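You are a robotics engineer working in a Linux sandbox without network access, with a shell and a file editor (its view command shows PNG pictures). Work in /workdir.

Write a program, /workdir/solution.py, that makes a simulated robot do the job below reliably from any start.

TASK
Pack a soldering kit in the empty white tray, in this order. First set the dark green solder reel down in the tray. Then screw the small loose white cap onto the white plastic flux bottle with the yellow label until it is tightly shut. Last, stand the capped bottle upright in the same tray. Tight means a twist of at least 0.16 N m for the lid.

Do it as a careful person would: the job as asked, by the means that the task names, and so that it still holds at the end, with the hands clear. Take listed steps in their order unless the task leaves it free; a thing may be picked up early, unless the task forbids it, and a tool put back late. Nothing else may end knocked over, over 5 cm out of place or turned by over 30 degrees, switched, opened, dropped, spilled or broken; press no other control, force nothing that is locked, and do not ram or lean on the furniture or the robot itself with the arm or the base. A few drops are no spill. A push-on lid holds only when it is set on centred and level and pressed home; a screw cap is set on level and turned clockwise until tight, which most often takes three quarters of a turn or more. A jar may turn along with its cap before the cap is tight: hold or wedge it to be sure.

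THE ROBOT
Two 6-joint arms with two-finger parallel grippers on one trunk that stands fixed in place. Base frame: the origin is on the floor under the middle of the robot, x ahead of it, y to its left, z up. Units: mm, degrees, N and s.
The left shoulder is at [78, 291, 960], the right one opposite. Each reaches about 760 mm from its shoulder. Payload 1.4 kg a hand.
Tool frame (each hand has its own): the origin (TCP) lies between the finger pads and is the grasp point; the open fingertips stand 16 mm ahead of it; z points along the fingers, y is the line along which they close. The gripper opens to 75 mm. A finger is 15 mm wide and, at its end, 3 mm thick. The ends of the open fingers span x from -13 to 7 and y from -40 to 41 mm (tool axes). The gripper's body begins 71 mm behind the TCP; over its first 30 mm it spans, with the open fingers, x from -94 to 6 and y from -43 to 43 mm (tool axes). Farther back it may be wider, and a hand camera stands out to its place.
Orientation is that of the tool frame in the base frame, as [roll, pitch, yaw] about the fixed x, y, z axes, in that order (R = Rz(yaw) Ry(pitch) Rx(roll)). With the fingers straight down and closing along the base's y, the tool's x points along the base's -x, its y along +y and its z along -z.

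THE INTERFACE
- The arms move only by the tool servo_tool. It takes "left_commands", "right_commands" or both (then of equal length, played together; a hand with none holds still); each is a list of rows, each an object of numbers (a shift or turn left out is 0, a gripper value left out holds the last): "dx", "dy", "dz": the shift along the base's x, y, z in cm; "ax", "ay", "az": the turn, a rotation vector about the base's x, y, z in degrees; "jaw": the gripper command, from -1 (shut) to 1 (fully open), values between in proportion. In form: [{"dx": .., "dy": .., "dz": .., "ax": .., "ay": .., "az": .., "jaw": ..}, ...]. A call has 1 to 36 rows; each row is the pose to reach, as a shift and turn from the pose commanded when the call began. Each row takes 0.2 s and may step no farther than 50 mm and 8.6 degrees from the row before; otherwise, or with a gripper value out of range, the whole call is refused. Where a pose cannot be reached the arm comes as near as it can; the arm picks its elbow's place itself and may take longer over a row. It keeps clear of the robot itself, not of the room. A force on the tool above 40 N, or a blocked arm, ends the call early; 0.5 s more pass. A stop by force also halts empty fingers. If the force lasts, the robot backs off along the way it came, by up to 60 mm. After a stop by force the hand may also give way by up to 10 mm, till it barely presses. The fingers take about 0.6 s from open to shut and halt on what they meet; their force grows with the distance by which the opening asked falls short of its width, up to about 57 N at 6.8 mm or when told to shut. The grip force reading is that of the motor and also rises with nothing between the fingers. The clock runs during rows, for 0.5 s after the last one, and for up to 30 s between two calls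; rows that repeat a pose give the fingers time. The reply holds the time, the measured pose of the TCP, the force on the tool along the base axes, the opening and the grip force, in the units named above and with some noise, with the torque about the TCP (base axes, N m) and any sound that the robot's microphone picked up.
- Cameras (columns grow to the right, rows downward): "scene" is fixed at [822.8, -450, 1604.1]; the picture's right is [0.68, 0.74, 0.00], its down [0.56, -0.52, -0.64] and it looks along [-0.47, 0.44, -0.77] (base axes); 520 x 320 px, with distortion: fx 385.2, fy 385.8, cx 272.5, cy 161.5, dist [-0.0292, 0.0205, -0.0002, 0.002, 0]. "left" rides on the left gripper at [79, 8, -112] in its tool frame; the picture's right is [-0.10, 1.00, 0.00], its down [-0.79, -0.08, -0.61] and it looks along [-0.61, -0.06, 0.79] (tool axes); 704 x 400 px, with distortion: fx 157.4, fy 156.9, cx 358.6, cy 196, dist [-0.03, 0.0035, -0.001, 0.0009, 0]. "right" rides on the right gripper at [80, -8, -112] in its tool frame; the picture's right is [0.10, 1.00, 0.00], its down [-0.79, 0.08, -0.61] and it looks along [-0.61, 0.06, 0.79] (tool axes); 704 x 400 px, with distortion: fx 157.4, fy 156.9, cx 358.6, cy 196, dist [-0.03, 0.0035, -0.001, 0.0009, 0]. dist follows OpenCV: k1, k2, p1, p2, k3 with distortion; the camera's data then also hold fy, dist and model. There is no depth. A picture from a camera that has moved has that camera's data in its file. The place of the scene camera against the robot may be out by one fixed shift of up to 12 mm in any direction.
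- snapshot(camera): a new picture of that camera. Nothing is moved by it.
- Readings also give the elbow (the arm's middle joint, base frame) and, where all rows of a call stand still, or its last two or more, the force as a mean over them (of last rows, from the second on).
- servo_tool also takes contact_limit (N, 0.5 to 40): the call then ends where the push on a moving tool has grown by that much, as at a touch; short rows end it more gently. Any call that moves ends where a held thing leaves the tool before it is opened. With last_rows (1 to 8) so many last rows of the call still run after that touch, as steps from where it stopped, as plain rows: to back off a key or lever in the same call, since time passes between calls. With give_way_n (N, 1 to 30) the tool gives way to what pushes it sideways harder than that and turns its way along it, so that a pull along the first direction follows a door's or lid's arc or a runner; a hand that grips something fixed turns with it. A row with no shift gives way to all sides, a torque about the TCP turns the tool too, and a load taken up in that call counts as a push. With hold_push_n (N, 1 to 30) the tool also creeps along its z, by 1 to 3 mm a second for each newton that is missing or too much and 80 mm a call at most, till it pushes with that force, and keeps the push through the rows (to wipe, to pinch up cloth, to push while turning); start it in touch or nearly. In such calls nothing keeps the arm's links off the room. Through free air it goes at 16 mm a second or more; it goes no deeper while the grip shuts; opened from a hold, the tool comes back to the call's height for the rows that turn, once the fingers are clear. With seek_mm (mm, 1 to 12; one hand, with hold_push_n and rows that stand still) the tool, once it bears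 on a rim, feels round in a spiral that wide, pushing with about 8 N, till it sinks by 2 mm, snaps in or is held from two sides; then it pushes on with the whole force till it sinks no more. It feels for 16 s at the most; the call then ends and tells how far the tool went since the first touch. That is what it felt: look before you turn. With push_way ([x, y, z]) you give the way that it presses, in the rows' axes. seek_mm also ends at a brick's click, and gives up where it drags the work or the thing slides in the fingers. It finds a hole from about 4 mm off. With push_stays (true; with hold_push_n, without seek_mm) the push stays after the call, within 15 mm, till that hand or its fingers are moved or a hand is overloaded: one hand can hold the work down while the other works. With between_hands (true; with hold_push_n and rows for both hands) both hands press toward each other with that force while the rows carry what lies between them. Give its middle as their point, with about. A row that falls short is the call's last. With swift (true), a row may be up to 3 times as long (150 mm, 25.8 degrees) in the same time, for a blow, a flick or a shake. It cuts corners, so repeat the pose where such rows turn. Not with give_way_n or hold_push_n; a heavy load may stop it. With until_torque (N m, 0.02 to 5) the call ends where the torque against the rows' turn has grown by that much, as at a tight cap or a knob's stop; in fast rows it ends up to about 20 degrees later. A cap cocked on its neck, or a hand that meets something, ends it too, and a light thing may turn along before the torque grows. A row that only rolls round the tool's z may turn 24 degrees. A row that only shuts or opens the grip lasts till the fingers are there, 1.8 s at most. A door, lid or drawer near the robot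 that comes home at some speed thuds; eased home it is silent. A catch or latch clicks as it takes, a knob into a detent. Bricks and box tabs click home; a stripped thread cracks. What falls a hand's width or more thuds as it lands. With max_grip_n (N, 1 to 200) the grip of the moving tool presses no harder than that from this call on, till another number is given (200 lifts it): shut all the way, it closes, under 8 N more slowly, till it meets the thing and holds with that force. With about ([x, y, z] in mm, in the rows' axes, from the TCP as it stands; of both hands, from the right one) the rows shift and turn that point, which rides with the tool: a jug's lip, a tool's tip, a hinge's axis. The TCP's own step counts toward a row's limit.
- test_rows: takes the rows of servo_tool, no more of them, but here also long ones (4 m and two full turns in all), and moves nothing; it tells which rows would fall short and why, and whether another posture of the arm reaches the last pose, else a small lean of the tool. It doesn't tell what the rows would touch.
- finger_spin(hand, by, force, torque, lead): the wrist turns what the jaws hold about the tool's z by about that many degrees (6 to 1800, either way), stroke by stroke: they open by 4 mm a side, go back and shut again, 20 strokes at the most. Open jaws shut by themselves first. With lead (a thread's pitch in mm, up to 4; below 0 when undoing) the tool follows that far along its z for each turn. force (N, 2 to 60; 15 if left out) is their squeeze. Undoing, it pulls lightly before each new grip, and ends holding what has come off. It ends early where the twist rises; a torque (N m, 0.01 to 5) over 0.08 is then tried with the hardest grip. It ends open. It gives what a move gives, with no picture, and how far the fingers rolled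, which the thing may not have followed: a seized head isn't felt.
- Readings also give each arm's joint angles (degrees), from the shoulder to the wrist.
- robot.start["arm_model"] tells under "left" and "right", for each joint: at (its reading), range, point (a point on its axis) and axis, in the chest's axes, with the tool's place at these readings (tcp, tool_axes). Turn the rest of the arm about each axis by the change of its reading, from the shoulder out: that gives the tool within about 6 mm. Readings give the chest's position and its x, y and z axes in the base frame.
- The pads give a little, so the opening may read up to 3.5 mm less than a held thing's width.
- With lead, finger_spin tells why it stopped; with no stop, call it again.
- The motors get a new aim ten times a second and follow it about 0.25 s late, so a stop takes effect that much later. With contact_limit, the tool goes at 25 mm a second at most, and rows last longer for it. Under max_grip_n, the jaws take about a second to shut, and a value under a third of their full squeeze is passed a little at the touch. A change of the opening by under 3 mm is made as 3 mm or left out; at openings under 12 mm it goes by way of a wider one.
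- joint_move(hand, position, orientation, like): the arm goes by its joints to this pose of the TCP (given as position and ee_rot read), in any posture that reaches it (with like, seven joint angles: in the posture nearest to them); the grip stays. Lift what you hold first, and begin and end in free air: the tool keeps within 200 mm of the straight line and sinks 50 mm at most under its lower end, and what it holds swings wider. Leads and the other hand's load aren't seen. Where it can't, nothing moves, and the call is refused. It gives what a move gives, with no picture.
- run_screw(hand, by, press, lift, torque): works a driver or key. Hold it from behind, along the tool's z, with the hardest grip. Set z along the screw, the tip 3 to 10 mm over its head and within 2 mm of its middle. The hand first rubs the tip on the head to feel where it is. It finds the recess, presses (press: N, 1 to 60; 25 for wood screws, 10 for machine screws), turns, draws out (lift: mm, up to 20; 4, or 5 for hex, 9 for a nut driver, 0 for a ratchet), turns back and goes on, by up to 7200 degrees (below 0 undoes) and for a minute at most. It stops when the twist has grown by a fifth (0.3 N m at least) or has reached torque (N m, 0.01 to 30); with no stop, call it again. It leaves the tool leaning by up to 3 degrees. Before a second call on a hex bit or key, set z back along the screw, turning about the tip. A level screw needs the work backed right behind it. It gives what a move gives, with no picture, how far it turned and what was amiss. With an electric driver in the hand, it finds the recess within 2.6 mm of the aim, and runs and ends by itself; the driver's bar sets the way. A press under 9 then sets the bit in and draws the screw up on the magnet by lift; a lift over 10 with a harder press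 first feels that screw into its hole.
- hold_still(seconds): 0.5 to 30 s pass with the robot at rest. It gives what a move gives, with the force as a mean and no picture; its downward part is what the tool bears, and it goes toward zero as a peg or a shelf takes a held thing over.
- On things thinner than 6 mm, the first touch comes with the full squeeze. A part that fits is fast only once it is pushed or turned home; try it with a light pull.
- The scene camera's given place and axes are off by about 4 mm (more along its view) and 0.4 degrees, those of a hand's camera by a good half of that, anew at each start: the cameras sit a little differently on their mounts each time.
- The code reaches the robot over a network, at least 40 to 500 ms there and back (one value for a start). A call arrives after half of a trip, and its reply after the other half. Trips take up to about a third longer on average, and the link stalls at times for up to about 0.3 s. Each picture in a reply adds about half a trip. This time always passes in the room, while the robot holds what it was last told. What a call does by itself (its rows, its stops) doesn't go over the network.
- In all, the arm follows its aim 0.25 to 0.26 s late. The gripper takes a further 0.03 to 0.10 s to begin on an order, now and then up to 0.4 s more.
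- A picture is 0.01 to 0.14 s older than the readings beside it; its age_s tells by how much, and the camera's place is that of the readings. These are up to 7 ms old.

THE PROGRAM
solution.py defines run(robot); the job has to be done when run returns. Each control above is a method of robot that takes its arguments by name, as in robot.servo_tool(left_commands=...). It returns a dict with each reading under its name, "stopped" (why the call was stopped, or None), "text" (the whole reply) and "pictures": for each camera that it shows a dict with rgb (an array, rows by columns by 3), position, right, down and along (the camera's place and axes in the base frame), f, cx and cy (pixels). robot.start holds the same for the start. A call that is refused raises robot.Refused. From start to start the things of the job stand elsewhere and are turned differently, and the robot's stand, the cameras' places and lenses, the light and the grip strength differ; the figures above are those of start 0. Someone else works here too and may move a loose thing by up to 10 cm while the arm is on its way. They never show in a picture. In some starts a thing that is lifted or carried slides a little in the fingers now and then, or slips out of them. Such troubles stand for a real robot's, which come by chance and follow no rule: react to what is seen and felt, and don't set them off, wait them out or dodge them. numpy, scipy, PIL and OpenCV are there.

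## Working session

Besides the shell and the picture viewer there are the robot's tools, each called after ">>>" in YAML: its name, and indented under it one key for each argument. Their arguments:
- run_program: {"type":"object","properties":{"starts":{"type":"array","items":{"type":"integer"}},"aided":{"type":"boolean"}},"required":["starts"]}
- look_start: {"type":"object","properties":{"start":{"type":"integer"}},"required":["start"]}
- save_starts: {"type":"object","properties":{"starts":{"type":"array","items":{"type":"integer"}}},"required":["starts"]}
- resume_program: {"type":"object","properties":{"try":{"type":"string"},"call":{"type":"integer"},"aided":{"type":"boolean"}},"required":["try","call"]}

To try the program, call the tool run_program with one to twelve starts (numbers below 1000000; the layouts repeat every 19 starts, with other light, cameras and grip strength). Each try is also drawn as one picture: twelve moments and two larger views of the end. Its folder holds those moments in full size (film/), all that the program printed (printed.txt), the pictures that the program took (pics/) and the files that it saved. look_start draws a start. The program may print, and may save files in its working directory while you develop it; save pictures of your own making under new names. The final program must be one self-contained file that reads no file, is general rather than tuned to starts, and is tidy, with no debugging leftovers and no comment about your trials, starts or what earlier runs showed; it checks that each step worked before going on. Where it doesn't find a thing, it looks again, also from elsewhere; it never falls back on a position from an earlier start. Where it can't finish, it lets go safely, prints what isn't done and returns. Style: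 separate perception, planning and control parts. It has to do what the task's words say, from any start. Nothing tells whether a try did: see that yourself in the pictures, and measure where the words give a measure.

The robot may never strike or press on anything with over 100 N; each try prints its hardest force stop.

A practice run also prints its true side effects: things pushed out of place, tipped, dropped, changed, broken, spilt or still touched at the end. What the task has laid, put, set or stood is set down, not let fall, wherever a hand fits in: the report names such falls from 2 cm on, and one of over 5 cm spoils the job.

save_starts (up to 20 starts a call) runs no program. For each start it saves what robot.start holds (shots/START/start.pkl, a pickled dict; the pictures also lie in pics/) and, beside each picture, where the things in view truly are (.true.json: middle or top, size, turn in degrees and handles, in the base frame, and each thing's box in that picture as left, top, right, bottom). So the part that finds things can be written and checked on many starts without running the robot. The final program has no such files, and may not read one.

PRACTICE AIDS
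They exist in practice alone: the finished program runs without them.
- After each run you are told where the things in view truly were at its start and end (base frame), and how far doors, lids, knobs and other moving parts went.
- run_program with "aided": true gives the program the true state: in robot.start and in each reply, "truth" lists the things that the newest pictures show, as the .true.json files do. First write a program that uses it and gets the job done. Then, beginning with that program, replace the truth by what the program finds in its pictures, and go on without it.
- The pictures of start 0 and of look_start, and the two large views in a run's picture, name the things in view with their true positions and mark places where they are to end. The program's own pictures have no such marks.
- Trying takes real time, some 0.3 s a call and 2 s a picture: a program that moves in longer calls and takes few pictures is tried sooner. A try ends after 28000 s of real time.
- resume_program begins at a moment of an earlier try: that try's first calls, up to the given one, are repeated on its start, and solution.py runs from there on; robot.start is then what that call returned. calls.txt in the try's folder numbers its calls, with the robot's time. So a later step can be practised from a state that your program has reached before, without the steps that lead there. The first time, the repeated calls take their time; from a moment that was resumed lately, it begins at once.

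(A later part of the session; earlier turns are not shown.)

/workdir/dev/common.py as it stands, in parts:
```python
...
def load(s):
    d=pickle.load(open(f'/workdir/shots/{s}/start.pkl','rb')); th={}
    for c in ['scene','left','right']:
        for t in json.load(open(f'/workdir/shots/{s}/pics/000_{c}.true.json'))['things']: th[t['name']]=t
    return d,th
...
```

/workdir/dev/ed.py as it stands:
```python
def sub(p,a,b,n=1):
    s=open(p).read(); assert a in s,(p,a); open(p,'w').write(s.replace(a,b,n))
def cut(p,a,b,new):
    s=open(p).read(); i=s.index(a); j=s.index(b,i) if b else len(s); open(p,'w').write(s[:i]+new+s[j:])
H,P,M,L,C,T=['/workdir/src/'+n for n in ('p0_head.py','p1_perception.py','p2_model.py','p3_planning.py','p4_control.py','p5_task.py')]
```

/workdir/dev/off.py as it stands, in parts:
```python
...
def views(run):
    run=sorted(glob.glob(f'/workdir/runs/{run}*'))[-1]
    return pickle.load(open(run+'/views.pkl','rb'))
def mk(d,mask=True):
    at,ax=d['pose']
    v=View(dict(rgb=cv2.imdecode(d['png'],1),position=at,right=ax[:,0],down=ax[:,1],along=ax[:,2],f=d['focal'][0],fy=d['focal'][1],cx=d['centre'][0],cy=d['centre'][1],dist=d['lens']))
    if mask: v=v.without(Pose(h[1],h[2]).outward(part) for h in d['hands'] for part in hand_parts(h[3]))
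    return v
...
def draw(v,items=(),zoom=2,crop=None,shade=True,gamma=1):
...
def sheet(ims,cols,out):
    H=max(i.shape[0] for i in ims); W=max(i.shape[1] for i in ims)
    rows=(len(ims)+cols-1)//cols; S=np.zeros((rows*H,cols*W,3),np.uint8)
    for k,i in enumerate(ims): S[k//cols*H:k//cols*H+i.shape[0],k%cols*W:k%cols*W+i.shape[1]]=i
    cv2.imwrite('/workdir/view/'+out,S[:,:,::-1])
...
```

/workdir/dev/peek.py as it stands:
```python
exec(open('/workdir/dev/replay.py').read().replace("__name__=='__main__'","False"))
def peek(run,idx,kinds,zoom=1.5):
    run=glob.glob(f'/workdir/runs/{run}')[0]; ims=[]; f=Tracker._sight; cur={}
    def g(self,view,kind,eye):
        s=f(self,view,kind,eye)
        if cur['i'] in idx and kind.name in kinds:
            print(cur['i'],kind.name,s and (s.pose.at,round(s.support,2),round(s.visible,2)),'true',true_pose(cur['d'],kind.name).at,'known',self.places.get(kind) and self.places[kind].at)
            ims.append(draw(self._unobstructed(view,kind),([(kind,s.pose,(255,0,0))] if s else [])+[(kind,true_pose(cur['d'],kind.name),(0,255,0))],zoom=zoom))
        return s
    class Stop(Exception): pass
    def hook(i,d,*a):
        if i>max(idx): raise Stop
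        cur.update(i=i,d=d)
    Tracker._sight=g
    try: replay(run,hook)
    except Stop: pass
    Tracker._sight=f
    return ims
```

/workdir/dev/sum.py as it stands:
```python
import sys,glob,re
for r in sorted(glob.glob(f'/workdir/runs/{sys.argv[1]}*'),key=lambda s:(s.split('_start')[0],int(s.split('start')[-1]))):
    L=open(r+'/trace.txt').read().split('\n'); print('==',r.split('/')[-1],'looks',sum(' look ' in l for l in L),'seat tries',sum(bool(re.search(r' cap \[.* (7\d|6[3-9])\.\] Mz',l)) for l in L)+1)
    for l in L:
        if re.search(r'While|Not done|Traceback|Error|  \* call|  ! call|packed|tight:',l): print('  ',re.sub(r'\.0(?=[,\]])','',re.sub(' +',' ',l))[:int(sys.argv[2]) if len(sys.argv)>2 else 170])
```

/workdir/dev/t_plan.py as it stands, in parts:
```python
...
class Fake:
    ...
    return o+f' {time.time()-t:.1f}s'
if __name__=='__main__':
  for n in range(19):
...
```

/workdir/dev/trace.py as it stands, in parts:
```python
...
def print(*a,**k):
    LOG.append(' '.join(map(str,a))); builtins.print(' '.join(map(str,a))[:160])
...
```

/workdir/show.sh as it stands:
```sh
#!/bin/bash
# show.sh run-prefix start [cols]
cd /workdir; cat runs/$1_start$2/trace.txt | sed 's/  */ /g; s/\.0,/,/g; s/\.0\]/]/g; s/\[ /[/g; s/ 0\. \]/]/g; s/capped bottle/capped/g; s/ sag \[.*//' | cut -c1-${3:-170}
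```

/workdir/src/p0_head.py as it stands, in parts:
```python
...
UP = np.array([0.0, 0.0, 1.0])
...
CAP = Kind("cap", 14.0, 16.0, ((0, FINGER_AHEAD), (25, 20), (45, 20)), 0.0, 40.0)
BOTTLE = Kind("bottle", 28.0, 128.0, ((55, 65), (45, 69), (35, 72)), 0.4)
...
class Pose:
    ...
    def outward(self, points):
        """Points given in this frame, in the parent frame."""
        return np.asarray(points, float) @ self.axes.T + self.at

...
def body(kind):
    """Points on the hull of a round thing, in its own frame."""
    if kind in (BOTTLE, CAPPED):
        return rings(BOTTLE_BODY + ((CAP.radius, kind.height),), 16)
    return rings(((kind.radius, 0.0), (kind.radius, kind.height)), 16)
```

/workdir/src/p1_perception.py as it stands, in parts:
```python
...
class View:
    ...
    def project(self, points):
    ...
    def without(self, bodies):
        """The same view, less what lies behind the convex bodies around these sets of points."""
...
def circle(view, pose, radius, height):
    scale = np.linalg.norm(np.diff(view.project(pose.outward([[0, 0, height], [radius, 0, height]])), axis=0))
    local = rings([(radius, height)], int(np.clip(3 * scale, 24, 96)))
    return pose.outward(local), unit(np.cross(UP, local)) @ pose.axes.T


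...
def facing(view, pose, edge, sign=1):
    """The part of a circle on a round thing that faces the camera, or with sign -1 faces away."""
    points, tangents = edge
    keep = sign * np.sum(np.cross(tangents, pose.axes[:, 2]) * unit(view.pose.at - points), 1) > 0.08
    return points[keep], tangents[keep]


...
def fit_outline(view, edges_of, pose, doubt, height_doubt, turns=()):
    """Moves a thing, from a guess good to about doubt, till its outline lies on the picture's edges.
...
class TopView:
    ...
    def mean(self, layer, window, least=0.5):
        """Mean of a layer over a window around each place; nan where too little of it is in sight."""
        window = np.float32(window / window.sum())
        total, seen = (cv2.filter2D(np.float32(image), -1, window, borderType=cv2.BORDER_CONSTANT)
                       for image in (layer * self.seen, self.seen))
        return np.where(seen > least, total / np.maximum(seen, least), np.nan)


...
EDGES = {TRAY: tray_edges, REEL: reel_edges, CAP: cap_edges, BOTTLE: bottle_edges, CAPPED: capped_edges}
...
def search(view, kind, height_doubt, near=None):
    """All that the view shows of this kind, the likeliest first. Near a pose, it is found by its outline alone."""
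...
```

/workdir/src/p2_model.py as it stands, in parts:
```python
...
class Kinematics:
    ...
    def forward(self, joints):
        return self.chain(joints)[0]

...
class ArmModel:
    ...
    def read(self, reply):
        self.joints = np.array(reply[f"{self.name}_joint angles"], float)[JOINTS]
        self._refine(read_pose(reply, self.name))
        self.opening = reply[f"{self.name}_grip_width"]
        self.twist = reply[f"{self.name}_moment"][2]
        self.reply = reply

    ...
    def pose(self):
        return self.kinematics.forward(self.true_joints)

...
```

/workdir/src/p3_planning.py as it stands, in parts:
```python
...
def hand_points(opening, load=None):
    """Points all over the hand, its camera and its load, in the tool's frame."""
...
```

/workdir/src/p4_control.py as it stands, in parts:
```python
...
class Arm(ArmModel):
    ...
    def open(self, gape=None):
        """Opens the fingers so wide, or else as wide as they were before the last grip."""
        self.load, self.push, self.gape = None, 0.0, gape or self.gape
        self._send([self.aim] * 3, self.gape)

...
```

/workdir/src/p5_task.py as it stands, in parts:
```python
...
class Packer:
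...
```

```bash
cd /workdir; for s in 7 15; do grep '! call' runs/026_start$s/trace.txt | head -2 | cut -c1-700; done; for s in 12 18; do tail -1 runs/026_start$s/trace.txt | cut -c1-300; done; ./show.sh 026 9 150 | sed -n '/pack capped/,$p' | head -60
```

```text
 243.5         ! call 117 ["right hand out of reach, approached as far as the arm can: row 10 (row 10: the arm would meet the robot's body; short by 6.0 mm and 1.0 degrees)"]
 328.7         ! call 150 ["right hand out of reach, approached as far as the arm can: row 10 (row 10: the arm would meet the robot's body; short by 6.0 mm and 1.0 degrees)"]
 358.5         ! call 181 ["right hand out of reach, approached as far as the arm can: row 5 (row 5: the arm would meet the robot's body; short by 5.0 mm and 0.0 degrees)"]
 107.7  edge 404.0 offsets [  0.3  -0.2  -0.1  -4.4  -0.9   3.    0.1   0.   -2.  -19.    6.1   3.8] [-0.5  0.1  0.4 -1.7 -0.4 -1.   0.1  0.9 -1.  -7.5  1.2  1.7] [ 6.2 -5.4 -4.5 -0.3  0.2 -0.5] cpu 30
  95.3  edge 416.0 offsets [ -0.3   0.   -0.3  -5.3  -0.3  -1.8  -1.    0.4   1.  -22.4  -0.2   2.6] [-0.   0.   0.2  2.2  1.1 -1.  -0.3  1.   0.4  8.4  2.8 -2.3] [-3.7 -2.4 -3.6 -0.3 -0.3  0.5] cpu 15
 247.3 pack capped [143]
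 247.3 transfer capped [143]
 247.3 take capped [143]
 247.3 travel right [270. -380. 1000.] [143]
 257.7 travel left [470.9 179.5 913. ] [146]
 266.9 look 37 left capped[-1.9 1.8] reel[2.5 -2.] tray[0.7 -3.4] 
 268.5 look 38 left capped[-1.3 1.2] reel[1.7 -2.4] tray[0.7 -3.3] 
 272.2 look 39 left capped[-1.5 0.5] reel[0.9 -3.2] tray[0.8 -3.4] 
 273.9 close_on capped [155]
 275.3 width 53.6
 275.3 leave left [156]
 276.5 # call 157 in hand [0.8 2.3 0.9] tilt 0 believed [-0.2 -0.1 -1.9] z 752.0 w 53.6
 277.8 look 40 left capped[-1.6 -0.7 0.4] reel[0.2 -3.5] tray[0.8 -3.4] | load [53.9 0. 36.2] tilt 55.5
 279.4 look 41 left capped[-1. -0.5 0.9] reel[0.2 -3.6] tray[0.8 -3.4] | load [54.1 0.1 35.7] tilt 55.5
 284.3 # call 162 in hand [4.2 3.9 1.6] tilt 0 believed [-0.7 -0. -2. ] z 797.0 w 53.6
 284.3 look 42 left capped[-0.6 -1.6 2.3] reel[-0.2 -4.2] tray[0.7 -3.4] | load [53.9 0.3 37.1] tilt 55.5
 287.4 look 43 left capped[-1.5 -1.1 1.6] | load [53.9 0.2 37.3] tilt 55.5
 287.4 set_down left [508.9 -93.6 754. ] -41.24164053981489 [166]
 289.7 # call 167 in hand [2.4 1.9 2.2] tilt 0 believed [-0.8 0.1 -0.4] z 754.0 w 53.6
 296.3 look 44 left capped[0.3 -1.2 -4. ] 
While trying to stand the capped in the tray: the capped stands beside the tray.
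 296.3 recover [172]
 301.1 look 45 scene capped[-0.1 -1.4 -4. ] reel[-0. -2.9 -4. ] 
 301.1 travel left [270. 380. 1000.] [177]
 308.7 look 46 scene capped[-0.1 -1.3 -4. ] reel[-0.1 -2.8 -4. ] tray[-0.7 -4.2] 
 308.7 pack capped [179]
 308.7 transfer capped [179]
 308.7 take capped [179]
 310.6 travel right [511.9 -96.3 913. ] [180]
 316.1 look 47 right capped[0.9 -0.2] reel[0.4 -1.] 
 319.3 look 48 right capped[1.2 -0.3] reel[1.3 -1.3] 
 324.7 look 49 right capped[1.1 -1.5] reel[1.3 -2.6] 
 326.6 close_on capped [190]
 328.1 width 54.1
 328.1 leave right [191]
 329.3 # call 192 in hand [2.7 2.9 -0.4] tilt 0 believed [-0.1 -0.1 -2.1] z 754.0 w 54.1
 330.6 look 50 right capped[0.5 -1.7 0.9] reel[1. -1.9] | load [55.8 -0.2 36.1] tilt 55.3
 333.6 # call 195 in hand [2. 1.5 1.7] tilt 0 believed [1.1 -0.3 -1.8] z 766.0 w 54.1
 333.6 look 51 right capped[-0.7 -2. 1.2] reel[0.6 -2.2] | load [55.9 0.1 35.9] tilt 55.3
 333.6 set_down right [507.7 -94.2 754. ] 64.68216175505985 [196]
 343.6 look 52 right capped[-0.6 -1.8] 
 343.6 finish [202]
 343.6 travel right [270. -380. 1000.] [202]
 348.7 look 53 scene capped[-0.3 -2.2] reel[0.6 -2.2] tray[0.1 -4.] 
 348.7 look 54 scene capped[-0.3 -2.3] reel[0.6 -2.2] tray[-0.1 -4.2] 
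The kit is packed.
 348.7 edge 416.0 offsets [0. 0.2 0.3 -2.3 0.2 -1.2 -3.8 2. 5. -9.5 -0. 2.1] [-0.6 -0.1 0.2 2.2 -0.7 -1.7 -0.5 0.1 0.8 6.9 1.2 -3.7] [6.9 0.1 4.2 0.2 
```

```bash
cd /workdir && cat > /tmp/r.py <<'E'
exec(open('/workdir/dev/t_plan.py').read().replace("__name__=='__main__'","False"))
for run,calls in (('026_start7',[117]),('026_start15',[181])):
    st=pickle.load(open(f'/workdir/runs/{run}/start.pkl','rb')); p=Packer(Fake(st)); L,R=p.arms
    M=pickle.load(open(f'/workdir/runs/{run}/moves.pkl','rb'))
    for m in M:
        if m['n'] in calls:
            print(len(m['aims']))
            for k,a in enumerate(m['aims'][:14]):
                P_=R.nominal.forward(a); pts=P_.outward(hand_points(75)); print(k+1,a.round(),P_.at.round(),pts[pts[:,0].argmin()].round())
print(R.nominal.limits); print(R.nominal.points); print(R.nominal.home); print(R.nominal.tool.at)
E
python3 /tmp/r.py; cat > /tmp/pk.py <<'E'
exec(open('/workdir/dev/peek.py').read())
ims=peek('026_start9',[43,44],['tray'],1.2)
V=views('026_start18'); v=mk(V[0]); im=draw(v,zoom=2,shade=False)
for x,c in ((416,(255,0,0)),(389,(0,255,0))):
    for y in range(-500,460,10): cv2.circle(im,tuple(np.int32((v.project(np.array([x,y,750.]))+.5)*2).tolist()),1,c,-1)
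sheet(ims+[im],1,'a.png')
E
python3 /tmp/pk.py
```

```text
20
1 [ 56.  27. 112.   4. 131.  16.] [387.   3. 859.] [219. -23. 860.]
2 [ 58.  28. 112.   2. 133.  17.] [382.  17. 856.] [214. -10. 851.]
3 [ 60.  29. 112.  -1. 134.  18.] [376.  32. 854.] [208.   3. 843.]
4 [ 62.  30. 112.  -3. 136.  19.] [369.  46. 852.] [198.  66. 959.]
5 [ 64.  32. 112.  -6. 137.  20.] [361.  59. 849.] [187.  76. 952.]
6 [ 66.  33. 112.  -8. 139.  21.] [353.  73. 847.] [176.  85. 946.]
7 [ 68.  34. 111. -11. 141.  22.] [344.  86. 845.] [165.  93. 940.]
8 [ 70.  36. 111. -13. 142.  23.] [334.  98. 843.] [153. 101. 933.]
9 [ 72.  37. 111. -16. 144.  24.] [323. 110. 840.] [140. 108. 927.]
10 [ 74.  38. 111. -18. 145.  26.] [312. 121. 838.] [127. 115. 921.]
11 [ 76.  39. 111. -21. 147.  27.] [301. 132. 836.] [114. 122. 915.]
12 [ 78.  41. 111. -23. 148.  28.] [288. 142. 834.] [101. 127. 909.]
13 [ 80.  42. 110. -26. 150.  29.] [275. 151. 832.] [ 87. 132. 903.]
14 [ 78.  43. 108. -25. 150.  28.] [296. 150. 831.] [106. 139. 901.]
36
1 [ 71.  38. 120. -45. 144.  18.] [336. 112. 849.] [143.  93. 909.]
2 [ 72.  37. 122. -45. 145.  19.] [329. 106. 852.] [136.  87. 912.]
3 [ 72.  35. 125. -45. 145.  19.] [322.  99. 856.] [129.  81. 916.]
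4 [ 73.  33. 127. -45. 146.  20.] [315.  93. 859.] [123.  74. 919.]
5 [ 74.  31. 129. -44. 147.  20.] [309.  86. 862.] [116.  67. 923.]
6 [ 74.  29. 131. -44. 147.  21.] [302.  79. 865.] [110.  60. 926.]
7 [ 75.  27. 133. -44. 148.  21.] [296.  71. 868.] [103.  53. 928.]
8 [ 76.  26. 135. -44. 148.  22.] [290.  64. 871.] [ 97.  45. 931.]
9 [ 76.  24. 137. -44. 149.  22.] [284.  56. 873.] [ 91.  37. 933.]
10 [ 74.  23. 136. -41. 147.  21.] [298.  56. 877.] [106.  40. 940.]
11 [ 72.  23. 135. -39. 146.  20.] [309.  49. 877.] [117.  38. 942.]
12 [ 70.  22. 134. -36. 145.  19.] [319.  42. 877.] [129.  35. 945.]
13 [ 68.  22. 133. -33. 143.  18.] [330.  35. 877.] [140.  32. 949.]
14 [ 66.  21. 132. -31. 142.  17.] [339.  27. 877.] [151.  28. 952.]
[[-148.  -88.    2.  -88.    2. -118.]
 [ 173.  118.  175.   88.  178.  118.]]
[[  60.1 -300.   919.1]
 [  78.1 -308.7  960. ]
 [ 101.2 -319.9 1222.8]
 [ 328.  -430.2 1227.3]
 [ 363.7 -447.6 1153.4]
 [ 328.1 -430.8 1118. ]]
[-25.93   5.58  97.15  77.08  90.69 -25.75]
[ 283.8 -432.2  987.1]
43 tray (array([ 539.89, -126.42,  738.59]), 0.82, 0.49) true [ 521. -131.  750.] known [ 521.53 -133.97  750.  ]
44 tray None true [ 521. -131.  750.] known None
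```

View /workdir/view/a.png

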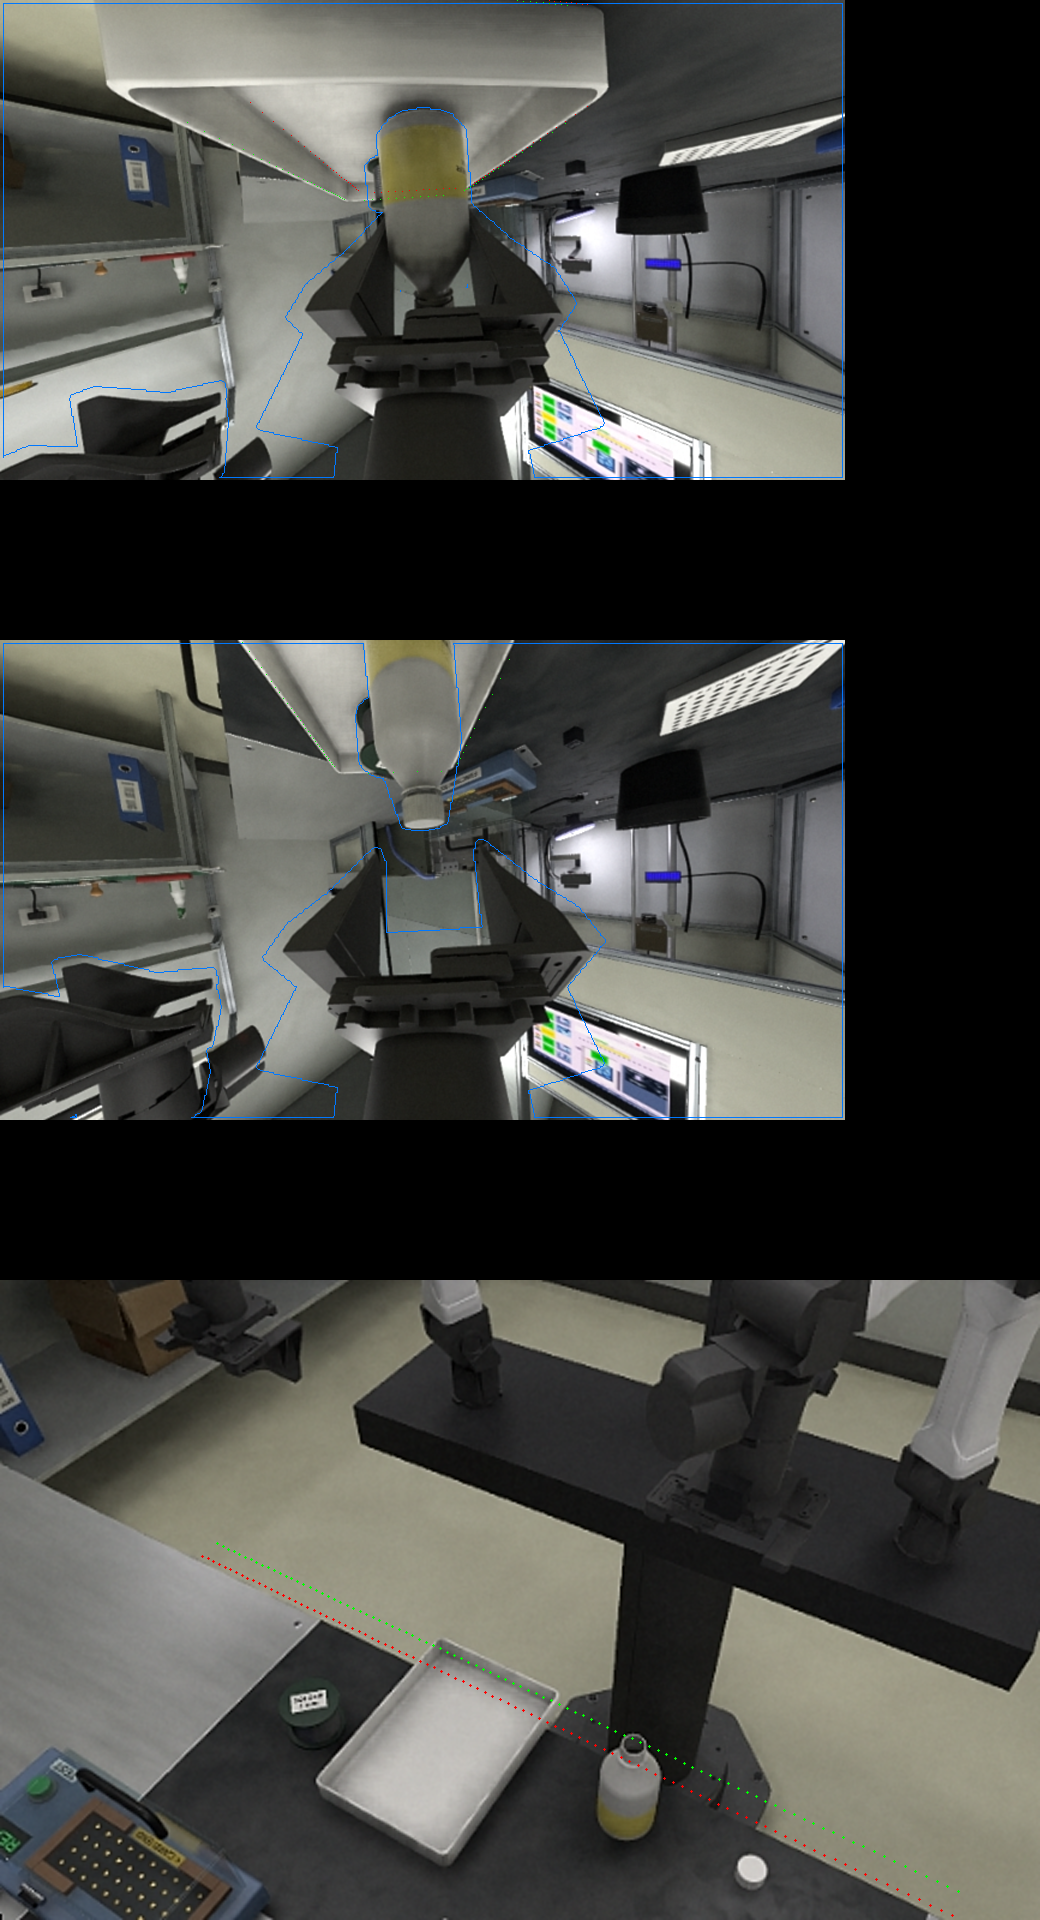

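```bash
cd /workdir && ./show.sh 026 15 140 | sed -n '/close_on cap/,/ screw/p' | awk '/ screw \[/{exit}1' | grep -v '^ *[0-9.]* travel' | cut -c1-125; echo; ./show.sh 026 16 140 | sed -n '/pack reel/,/While/p' | head -12; python3 dev/sum.py 026 120 | grep -v "While\|tight:\|packed\|Not done"|grep "==\|tilt [2-9]\|tilt [0-9][0-9]\|reel"
```

```text
 78.3 close_on cap [49]
 80.2 width 26.6
 80.2 bring_cap [50]
 80.2 look 20 left cap[2.6 -0.9 0.1] bottle[2.7 -0.1] | load [0.1 0. 16. ] tilt -0.2
 82.1 # call 52 in hand [3. 0.8 9.9] tilt 1 believed [0.2 0. 8. ] z 750.0 w 26.6
 83.5 look 21 left cap[2. -1.2 1. ] bottle[2.6 -0.3] tray[1.2 -0.6] | load [0.1 0. 16. ] tilt -0.2
 91.2 look 22 left cap[3.2 1.1 1.4] bottle[2.5 0.2] reel[4.2 0.] | load [0.3 0. 16. ] tilt -0.2
 93.2 seat_cap 60.31921798939931 [57]
 93.2 look 23 left cap[2.1 0.5 1.9] bottle[2.3 0.2] reel[4.2 0.1] | load [1.3 -0.1 16.1] tilt -0.2
 98.7 # call 59 in hand [0.9 1.2 8.5] tilt 1 believed [1.3 -0.1 8.1] z 878.0 w 26.6
 98.7 cap [-0.3 -2.1 4.4] az 60 rel 186.0 [1. 0. 72.] Mz -0.02 -0.01
 98.7 look 24 left cap[1.2 -0.7 0.7] bottle[1.6 -0.3] reel[2.8 -0.7] | load [1.5 -0.2 16.1] tilt -0.2
 101.4 cap [0.3 -2.3 4.4] az 60 rel 186.0 [0. -2. 68.] Mz -0.05 -0.04
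 106.9 cap [-0.2 -2.3 7.3] az 60 rel 186.0 [1. 3. 72.] Mz 0.0 0.01
 106.9 look 25 left cap[2.7 1.2 -2.2] bottle[2.1 0.7 1. ] reel[2.8 0.] | load [-0.5 0. 19.1] tilt -0.6
 109.7 cap [-0.4 -2.5 8.1] az 60 rel 186.0 [1. 1. 71.] Mz 0.01 0.02
 115.0 cap [0.5 -2.7 4. ] az 61 rel 186.0 [1. 1. 72.] Mz 0.02 0.01
 115.0 look 26 left cap[2.3 0.3 0.2] bottle[2.5 1.3 1. ] reel[3.4 0.6] | load [0.8 -0.1 17. ] tilt -0.6
 117.7 * call 67 flux bottle [402, 137, 815] tilt 3 yaw 150.0
 117.7 cap [-0.5 -3.8 7.8] az 61 rel 186.0 [1. -1. 71.] Mz -0.01 0.03
 123.2 cap [0.6 -2. 4.1] az 60 rel 186.0 [0. 1. 72.] Mz -0.01 0.0
 123.2 look 27 left cap[1.7 1.2 0.5] bottle[1.7 1.3 1. ] reel[3.1 0.7] | load [1. 0. 17.] tilt -0.6
 126.0 cap [0.8 -4.7 7.8] az 61 rel 186.0 [0. -1. 71.] Mz 0.02 -0.02
 131.3 cap [0.8 -2.3 4. ] az 60 rel 186.0 [1. 1. 72.] Mz -0.01 -0.02
 131.3 look 28 left cap[1.5 1.4 0.6] bottle[1.7 2. 1. ] reel[3. 0.8] | load [0.5 -0. 17.3] tilt -0.6
 133.9 cap [-0.7 -4.3 7.2] az 60 rel 186.0 [0. -1. 71.] Mz 0.0 -0.02
 139.4 cap [1. -2.5 4.3] az 60 rel 186.0 [1. 1. 71.] Mz -0.01 -0.03
 139.4 look 29 left cap[1.1 1.1 0.9] bottle[1.8 1.9 1. ] reel[2.8 1.1] | load [0.7 0. 17.1] tilt -0.6
 142.0 cap [0.4 -3.6 7.7] az 60 rel 186.0 [1. -1. 71.] Mz -0.01 -0.04
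 147.3 cap [2. -2.7 4.2] az 60 rel 186.0 [1. 0. 71.] Mz -0.02 -0.02
 147.3 look 30 left cap[1.2 2.3 0.5] bottle[1.3 2.1 1. ] reel[2.5 1.6] | load [0.1 -0.1 17.7] tilt -0.6
 150.0 * call 79 flux bottle [407, 135, 815] tilt 5 yaw 150.0
 150.0 # call 79 in hand [2.8 0.3 10.5] tilt 3 believed [0.2 -0.1 9.7] z 876.0 w 26.6
 150.0 cap [4.3 -6. 7.2] az 60 rel 186.0 [2. -3. 70.] Mz -0.01 0.02
 155.6 cap [3.1 -3.3 4.9] az 60 rel 186.0 [0. 0. 71.] Mz 0.01 -0.04
 155.6 look 31 left cap[1.5 2.7 1.3] bottle[0.7 3. 1. ] reel[2.6 2.2] | load [0.2 0. 17.5] tilt -0.6
 158.3 cap [4.8 -7. 7.1] az 60 rel 186.0 [3. -4. 69.] Mz -0.04 -0.01
 164.0 cap [3.1 -2.5 4.9] az 60 rel 186.0 [0. 1. 71.] Mz 0.01 -0.01
 164.0 look 32 left cap[1. 3.1 1.2] bottle[0.4 3. 1. ] reel[2.1 2.] | load [-0.1 -0.1 17.9] tilt -0.6
 166.7 cap [3.1 -4.6 7.6] az 60 rel 186.0 [1. -2. 71.] Mz -0.04 0.0
 172.2 * call 86 flux bottle [404, 138, 814] tilt 1 yaw 150.0
 172.2 cap [1.8 -0.4 4.1] az 60 rel 186.0 [-1. 1. 72.] Mz 0.01 -0.02
 172.2 look 33 left cap[1.2 3.4 0.3] bottle[0.7 2.6] reel[2.1 1.7] | load [-0.6 -0.1 18.7] tilt -0.6
 174.8 cap [4.6 -3.3 7.8] az 60 rel 186.0 [1. -1. 71.] Mz -0.01 0.01
While trying to screw the cap tightly onto the bottle: the cap won't go onto the neck.
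 213.3 close_on cap [112]
 215.3 width 26.6
 215.3 bring_cap [113]
 215.3 look 40 left cap[1. 1.9 0.6] bottle[0.8 2.3] tray[0.9 -0.8] | load [-2.1 0.2 16. ] tilt -0.7
 217.0 # call 115 in hand [-1.6 -3.1 9.2] tilt 0 believed [-2. 0.2 8. ] z 751.0 w 26.6
 218.4 look 41 left cap[0.1 1.8 1.3] bottle[0. 1.8] tray[0.9 -0.8] | load [-2.1 0.2 16. ] tilt -0.7
 226.1 # call 118 in hand [1.6 -0.2 9.6] tilt 0 believed [-2. 0.2 8. ] z 895.0 w 26.6
 226.1 look 42 left cap[1.1 2.1 1.3] bottle[0.8 1.2] reel[3.1 1.1] tray[0.7 -0.4] | load [-1.8 0.2 16. ] tilt -0.7
 227.7 seat_cap 60.15932709417257 [120]
 227.7 look 43 left cap[0.3 1. 1.3] bottle[0.4 0.5] reel[2.5 0.6] tray[0.6 -0.1] | load [-1.3 0.3 16.1] tilt -0.7
 232.7 # call 122 in hand [-1.9 0.5 9.2] tilt 0 believed [-1.2 0.3 8.1] z 878.0 w 26.6
 232.7 cap [-0.6 -1.1 5.1] az 60 rel 187.0 [1. 1. 72.] Mz 0.0 0.0
 232.7 look 44 left cap[0.4 0. 1.2] bottle[0.8 0.2] reel[1.5 0.] | load [-1.1 -0. 16.1] tilt -0.7
 235.5 cap [-0.8 -2. 7.8] az 60 rel 187.0 [1. 0. 72.] Mz -0.02 0.02
 240.6 cap [0.7 -1.7 4.2] az 60 rel 187.0 [1. 0. 72.] Mz -0.02 0.03
 240.6 look 45 left cap[0.4 0.7 0.4] bottle[0.7 0.9 1. ] reel[1.7 0.5] tray[0.7 0.3] | load [-1.8 0.1 17. ] tilt -0.7
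 242.8 cap [0.7 -4.1 7.7] az 60 rel 187.0 [1. -2. 71.] Mz -0.05 0.01
 248.1 cap [1.2 -3. 4.2] az 60 rel 187.0 [0. 0. 71.] Mz 0.0 0.0
 248.1 look 46 left cap[0.4 0.6 0.7] bottle[0.2 1.4 1. ] reel[1.7 0.6] tray[0.7 0.5] | load [-1.8 -0.1 17.1] tilt -0.7
 250.3 * call 130 flux bottle [407, 134, 815] tilt 5 yaw 150.0
 250.3 cap [4.2 -4.9 7.2] az 60 rel 187.0 [3. -3. 71.] Mz -0.07 0.01
 255.8 cap [0.7 -2.4 4.7] az 60 rel 188.0 [0. 1. 72.] Mz 0.0 0.01
 255.8 look 47 left cap[-0.2 1.2 1. ] bottle[-0.3 1.2 1. ] reel[1.6 0.5] tray[0.7 0.7] | load [-1.7 0. 17. ] tilt -0.7
 258.0 cap [0.6 -3.6 7.8] az 60 rel 188.0 [0. 0. 71.] Mz -0.04 -0.02
 263.3 * call 134 flux bottle [405, 136, 814] tilt 1 yaw 149.0
 263.3 cap [0.9 -1.8 4.1] az 60 rel 188.0 [0. 1. 72.] Mz -0.02 0.03
 263.3 look 48 left cap[-0.1 1. 0.5] bottle[0.1 1.2 1. ] reel[1.7 0.5] tray[0.7 0.9] | load [-2.3 0.1 17.8] tilt -0.7
 265.5 cap [2. -3.8 7.5] az 60 rel 188.0 [1. -1. 71.] Mz -0.01 -0.01
 270.8 cap [2. -3.2 4.3] az 60 rel 188.0 [0. -1. 71.] Mz 0.0 0.02
 270.8 look 49 left cap[0.7 1.8 1.6] bottle[-0.6 2.1 1. ] reel[1.6 0.9] tray[0.6 1.1] | load [-2.3 -0. 17.7] tilt -0.7
 273.0 cap [-1.4 -0.3 -1. ] az 60 rel 188.0 [0. 0. 63.] Mz 0.0 0.01

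 20.4 pack reel [12]
 20.4 transfer reel [12]
 20.4 take reel [12]
 22.0 travel right [406.5 -316.8 824. ] [13]
 26.8 look 9 right reel[1.2 2.6] tray[0.7 2.8] 
 29.9 look 10 right reel[1. 2.1] tray[0.9 3.] 
 32.2 look 11 right tray[1.1 2.8] 
While trying to set the reel down in the tray: the reel is no longer where it was.
 42.2 pack reel [27]
 42.2 transfer reel [27]
 42.2 take reel [27]
 43.7 travel right [408.5 -314.6 824. ] [28]
== 026_start7 looks 72 seat tries 4
    30.9 * call 14 solder reel [390, -356, 772] tilt 0 yaw 176.0
== 026_start9 looks 53 seat tries 5
== 026_start10 looks 39 seat tries 4
    30.0 * call 14 solder reel [506, -467, 772] tilt 0 yaw -44.0
== 026_start11 looks 47 seat tries 7
    146.6 * call 94 flux bottle [475, 148, 814] tilt 2 yaw 87.0
== 026_start12 looks 27 seat tries 1
== 026_start13 looks 54 seat tries 11
    189.2 * call 121 flux bottle [451, 95, 815] tilt 3 yaw 142.0
== 026_start14 looks 46 seat tries 7
== 026_start15 looks 64 seat tries 33
    117.7 * call 67 flux bottle [402, 137, 815] tilt 3 yaw 150.0
    150.0 * call 79 flux bottle [407, 135, 815] tilt 5 yaw 150.0
    250.3 * call 130 flux bottle [407, 134, 815] tilt 5 yaw 150.0
== 026_start16 looks 44 seat tries 8
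== 026_start17 looks 44 seat tries 3
== 026_start18 looks 27 seat tries 1
```

```bash
cd /workdir && cat > dev/seat.py <<'E'
import sys,glob,re,numpy as np
def arr(s): return np.array([float(x) for x in s.split()])
rows=[]
for r in sorted(x for a in sys.argv[1:] for x in glob.glob(f'/workdir/runs/{a}*')):
    L=[l for l in open(r+'/trace.txt').read().split('\n') if not re.search(r'[#*] call',l)]; o=[]
    for i,l in enumerate(L[:-2]):
        m=re.search(r' cap \[(.*?)\] az (\S+) rel \S+ \[(.*?)\]',l); k=re.search(r'look \d+ left cap\[(.*?)\] bottle\[(.*?)\]',L[i+1]); n=re.search(r' cap \[(.*?)\] az (\S+) rel \S+ \[(.*?)\]',L[i+2])
        if m and k and n:
            d=arr(m[3]); e=arr(k[1])[:2]-arr(k[2])[:2]; az=np.radians(float(m[2])); R=np.array([[np.cos(az),np.sin(az)],[-np.sin(az),np.cos(az)]])
            meas=R@(d[:2]+e); out='I' if d[2]<70 else 'p' if arr(n[3])[2]<70 else '-'
            rows.append((*meas,*(R@e),'-pI'.index(out))); o.append(f"{out}({meas[0]:.1f},{meas[1]:.1f})")
    print(r[-11:],*o)
A=np.array(rows); print('bias',A[:,2:4].mean(0),A[:,2:4].std(0))
for c in range(3): print('-pI'[c],(A[:,4]==c).sum(),A[A[:,4]==c,:2].mean(0).round(2),A[A[:,4]==c,:2].std(0).round(2))
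E
python3 dev/seat.py 024 025 026
```

```text
/024_start1 I(-3.0,1.4)
/024_start2
/024_start3 I(-0.1,-0.6)Traceback (most recent call last):
  File "/workdir/dev/seat.py", line 9, in <module>
    d=arr(m[3]); e=arr(k[1])[:2]-arr(k[2])[:2]; az=np.radians(float(m[2])); R=np.array([[np.cos(az),np.sin(az)],[-np.sin(az),np.cos(az)]])
                   ~~~^^^^^^
  File "/workdir/dev/seat.py", line 2, in arr
    def arr(s): return np.array([float(x) for x in s.split()])
                                 ~~~~~^^^
ValueError: could not convert string to float: '-2.7]'
```

```bash
cd /workdir && sed -i 's/cap\\\[(\.\*?)\\\] bottle\\\[(\.\*?)\\\]/cap\\[([^\\]]*)\\] bottle\\[([^\\]]*)\\]/' dev/seat.py && python3 dev/seat.py 024 025 026
```

```text
/024_start1 I(-3.0,1.4)
/024_start2
/024_start3 I(-0.1,-0.6)
/024_start4
/025_start0 -(-0.3,0.5) p(0.1,-0.1)
/025_start2 -(-1.7,0.9) -(0.8,-0.6) p(-2.0,-0.6)
/025_start5 -(-0.5,-1.9) I(-2.0,-0.0)
/025_start6 -(-1.8,0.7) p(-0.8,-1.4)
/025_start7 -(-0.2,-1.2) -(0.8,-0.7) I(-0.4,-0.2)
/025_start8 -(-0.8,-0.0) I(-2.5,-0.4)
026_start10 -(-0.2,-1.5) I(-2.4,0.3)
026_start11 -(-1.3,-0.3) -(1.4,1.4) I(-0.1,0.7)
026_start12
026_start13 -(0.1,-0.8) -(1.5,-0.6) -(-0.2,1.3) -(0.3,1.2) I(1.9,-0.1)
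026_start14 -(-2.1,-0.7) -(3.1,0.2) I(-0.5,0.9)
026_start15 p(-0.0,-0.7) -(3.8,0.4) -(0.4,-0.7) -(0.8,0.5) -(0.7,-0.5) -(0.3,-0.2) -(0.6,-0.7) p(0.1,-0.8) -(1.3,0.0) -(1.3,1.3) -(1.0,-0.1) -(0.2,-0.7) -(-0.6,-0.6) -(0.9,0.4) -(0.6,0.6) p(-0.5,-1.8)
026_start16 -(-5.9,0.8) -(2.2,0.1) I(0.4,0.6)
026_start17 p(-0.5,0.2)
026_start18
/026_start7 -(1.9,-0.7) I(0.7,-0.1)
/026_start9 -(-0.9,-1.0) I(-0.6,0.2)
bias [-0.10144465  0.00769698] [1.13607799 0.67622365]
- 34 [ 0.23 -0.09] [1.66 0.82]
p 7 [-0.52 -0.75] [0.68 0.62]
I 12 [-0.7   0.23] [1.42 0.54]
```

```bash
cd /workdir && cat > /tmp/pk.py <<'E'
exec(open('/workdir/dev/off.py').read())
ims=[]
for run,i in (('026_start15',23),('026_start15',24),('026_start15',28),('025_start8',23),('026_start14',28),('026_start16',27)):
    V=views(run); d=V[i]; v=mk(d); h=d['hands'][0]; 
    if not h[4]: print('no load',run); continue
    cap=Pose(h[1],h[2])*Pose(h[4][1],h[4][2]); b=Pose(*d['places']['bottle'])
    s=fit_outline(v,bottle_edges,b,4,2); c=fit_outline(v,cap_edges,cap,3,0.1)
    print(run,i,cap.at,s.pose.at,s.support,c.support)
    ims.append(draw(v,[(BOTTLE,s.pose,(255,0,0)),(CAP,c.pose,(0,255,0))],zoom=6,crop=(v.project(b.at+105*UP),42),gamma=0.8))
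sheet(ims,3,'a.png')
E
python3 /tmp/pk.py
```

```text
026_start15 23 [405.3  143.56 889.75] [403.56 143.02 751.13] 0.7967479674796748 0.9142857142857143
026_start15 24 [403.81 140.25 878.14] [402.7  141.04 749.9 ] 0.8083333333333333 0.8857142857142857
026_start15 28 [405.5  139.92 878.35] [404.66 139.78 751.08] 0.7213114754098361 0.8857142857142857
025_start8 23 [430.87  39.8  898.54] [429.42  41.57 753.3 ] 0.8888888888888888 0.9393939393939394
026_start14 28 [520.61 214.9  767.08] [476.8  150.12 750.07] 0.8302469135802469 0.9142857142857143
026_start16 27 [415.96  82.46 896.6 ] [414.63  81.26 752.52] 0.8934426229508197 1.0
```

View /workdir/view/a.png

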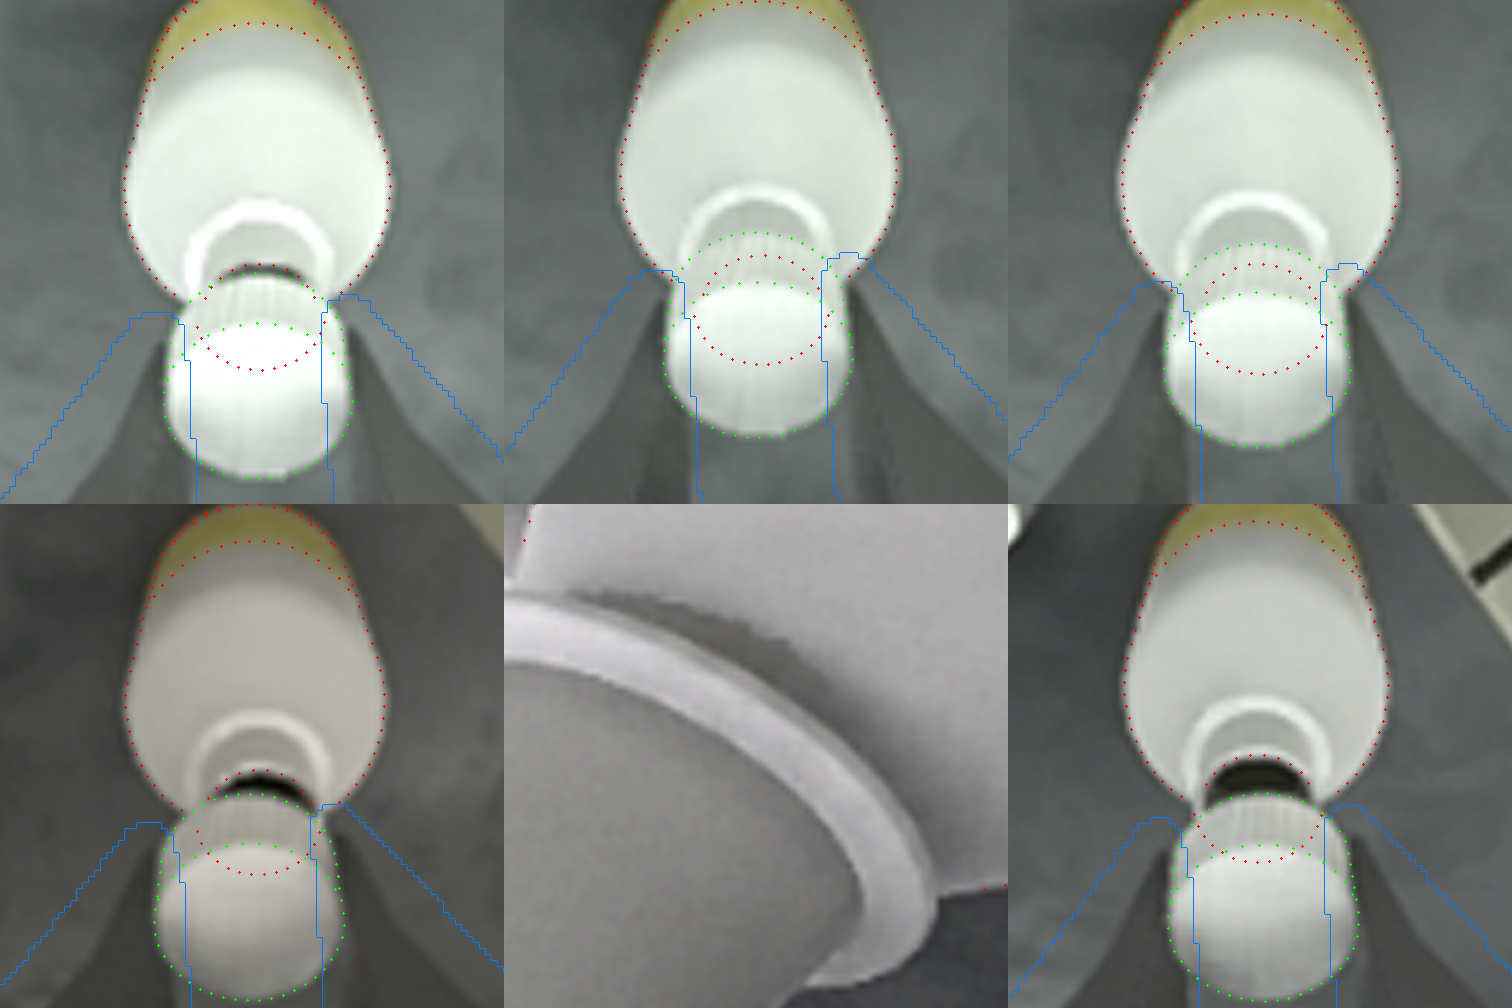

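```bash
cd /workdir && cat > dev/neck.py <<'E'
exec(open('/workdir/dev/off.py').read())
import re
def arr(s): return np.array([float(x) for x in s.split()])
RING=[(14.4,112.2),(11.0,112.2)]
def neck_edges(view,pose):
    return [facing(view,pose,circle(view,pose,*e)) for e in RING]
def cases(prefixes):
    for r in sorted(x for a in prefixes for x in glob.glob(f'/workdir/runs/{a}*')):
        L=[l for l in open(r+'/trace.txt').read().split('\n') if not re.search(r'[#*] call',l)]; V=None
        for i,l in enumerate(L[:-2]):
            m=re.search(r' cap \[(.*?)\] az (\S+) rel \S+ \[(.*?)\]',l); k=re.search(r'look (\d+) left cap',L[i+1]); n=re.search(r' cap \[(.*?)\] az (\S+) rel \S+ \[(.*?)\]',L[i+2])
            if m and k and n:
                V=V or pickle.load(open(r+'/views.pkl','rb')); d=arr(m[3])
                yield r[-11:],V[int(k[1])],d,arr(m[1]),'I' if d[2]<70 else 'p' if arr(n[3])[2]<70 else '-'
def measure(d,sink):
    v=mk(d); h=d['hands'][0]; tool=Pose(h[1],h[2]); cap=tool*Pose(h[4][1],h[4][2])
    c=fit_outline(v,cap_edges,cap,3,0.1); w=v.without([c.pose.outward(body(CAP))])
    s=fit_outline(w,neck_edges,Pose(c.pose.at-(128-sink)*UP),4,0.05)
    return v,c,s,(s.pose.at-c.pose.at)@tool.axes*[1,-1,1]
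if __name__=='__main__':
    last=None; ims=[]
    for r,d,diff,err,out in cases(['024','025','026']):
        v,c,s,o=measure(d,72-diff[2] if out=='I' else 0)
        if r!=last: print('\n'+r,end=' '); last=r; ims.append(draw(v,zoom=8,shade=False,crop=(v.project(c.pose.at-8*UP),22)))
        print(f"{out}({o[0]:.1f},{o[1]:.1f} s{s.support:.1f}{' z%.0f'%err[2] if out=='I' else ''})",end=' ')
        if len(ims[-1].shape)==3 and r==last and not hasattr(v,'x'):
            pass
E
python3 dev/neck.py
```

```text
Traceback (most recent call last):
  File "/workdir/dev/neck.py", line 23, in <module>
    v,c,s,o=measure(d,72-diff[2] if out=='I' else 0)
            ~~~~~~~^^^^^^^^^^^^^^^^^^^^^^^^^^^^^^^^^
  File "/workdir/dev/neck.py", line 19, in measure
    return v,c,s,(s.pose.at-c.pose.at)@tool.axes*[1,-1,1]
                  ^^^^^^
AttributeError: 'NoneType' object has no attribute 'pose'
```

```bash
cd /workdir && python3 - <<'E'
exec(open('dev/ed.py').read())
cut('dev/neck.py',"def measure",None,'''def measure(d,sink):
    v=mk(d,False); h=d['hands'][0]; tool=Pose(h[1],h[2]); cap=tool*Pose(h[4][1],h[4][2])
    c=fit_outline(mk(d),cap_edges,cap,3,0.1); w=v.without([c.pose.outward(body(CAP))])
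    s=fit_outline(w,neck_edges,Pose(c.pose.at-(128-sink)*UP),4,0.05)
    return v,c,s,s and (s.pose.at-c.pose.at)@tool.axes*[1,-1,1]
if __name__=='__main__':
    last=None; ims=[]
    for r,d,diff,err,out in cases(['024','025','026']):
        v,c,s,o=measure(d,72-diff[2] if out=='I' else 0)
        if r!=last:
            print('\\n'+r,end=' '); last=r; EDGES['n']=neck_edges
            ims.append(draw(v,[('n',s.pose,(255,0,0))]*bool(s)+[(CAP,c.pose,(0,255,0))],zoom=6,shade=False,crop=(v.project(c.pose.at+0*UP),28)))
        print(f"{out}({o[0]:.1f},{o[1]:.1f} s{s.support:.1f}{' z%.0f'%err[2] if out=='I' else ''})" if s else out+'None',end=' ')
    sheet(ims,4,'a.png')
''')
E
python3 dev/neck.py
```

```text
/024_start1 Traceback (most recent call last):
  File "/workdir/dev/neck.py", line 26, in <module>
    ims.append(draw(v,[('n',s.pose,(255,0,0))]*bool(s)+[(CAP,c.pose,(0,255,0))],zoom=6,shade=False,crop=(v.project(c.pose.at+0*UP),28)))
                            ^^^^^^
AttributeError: 'NoneType' object has no attribute 'pose'
```

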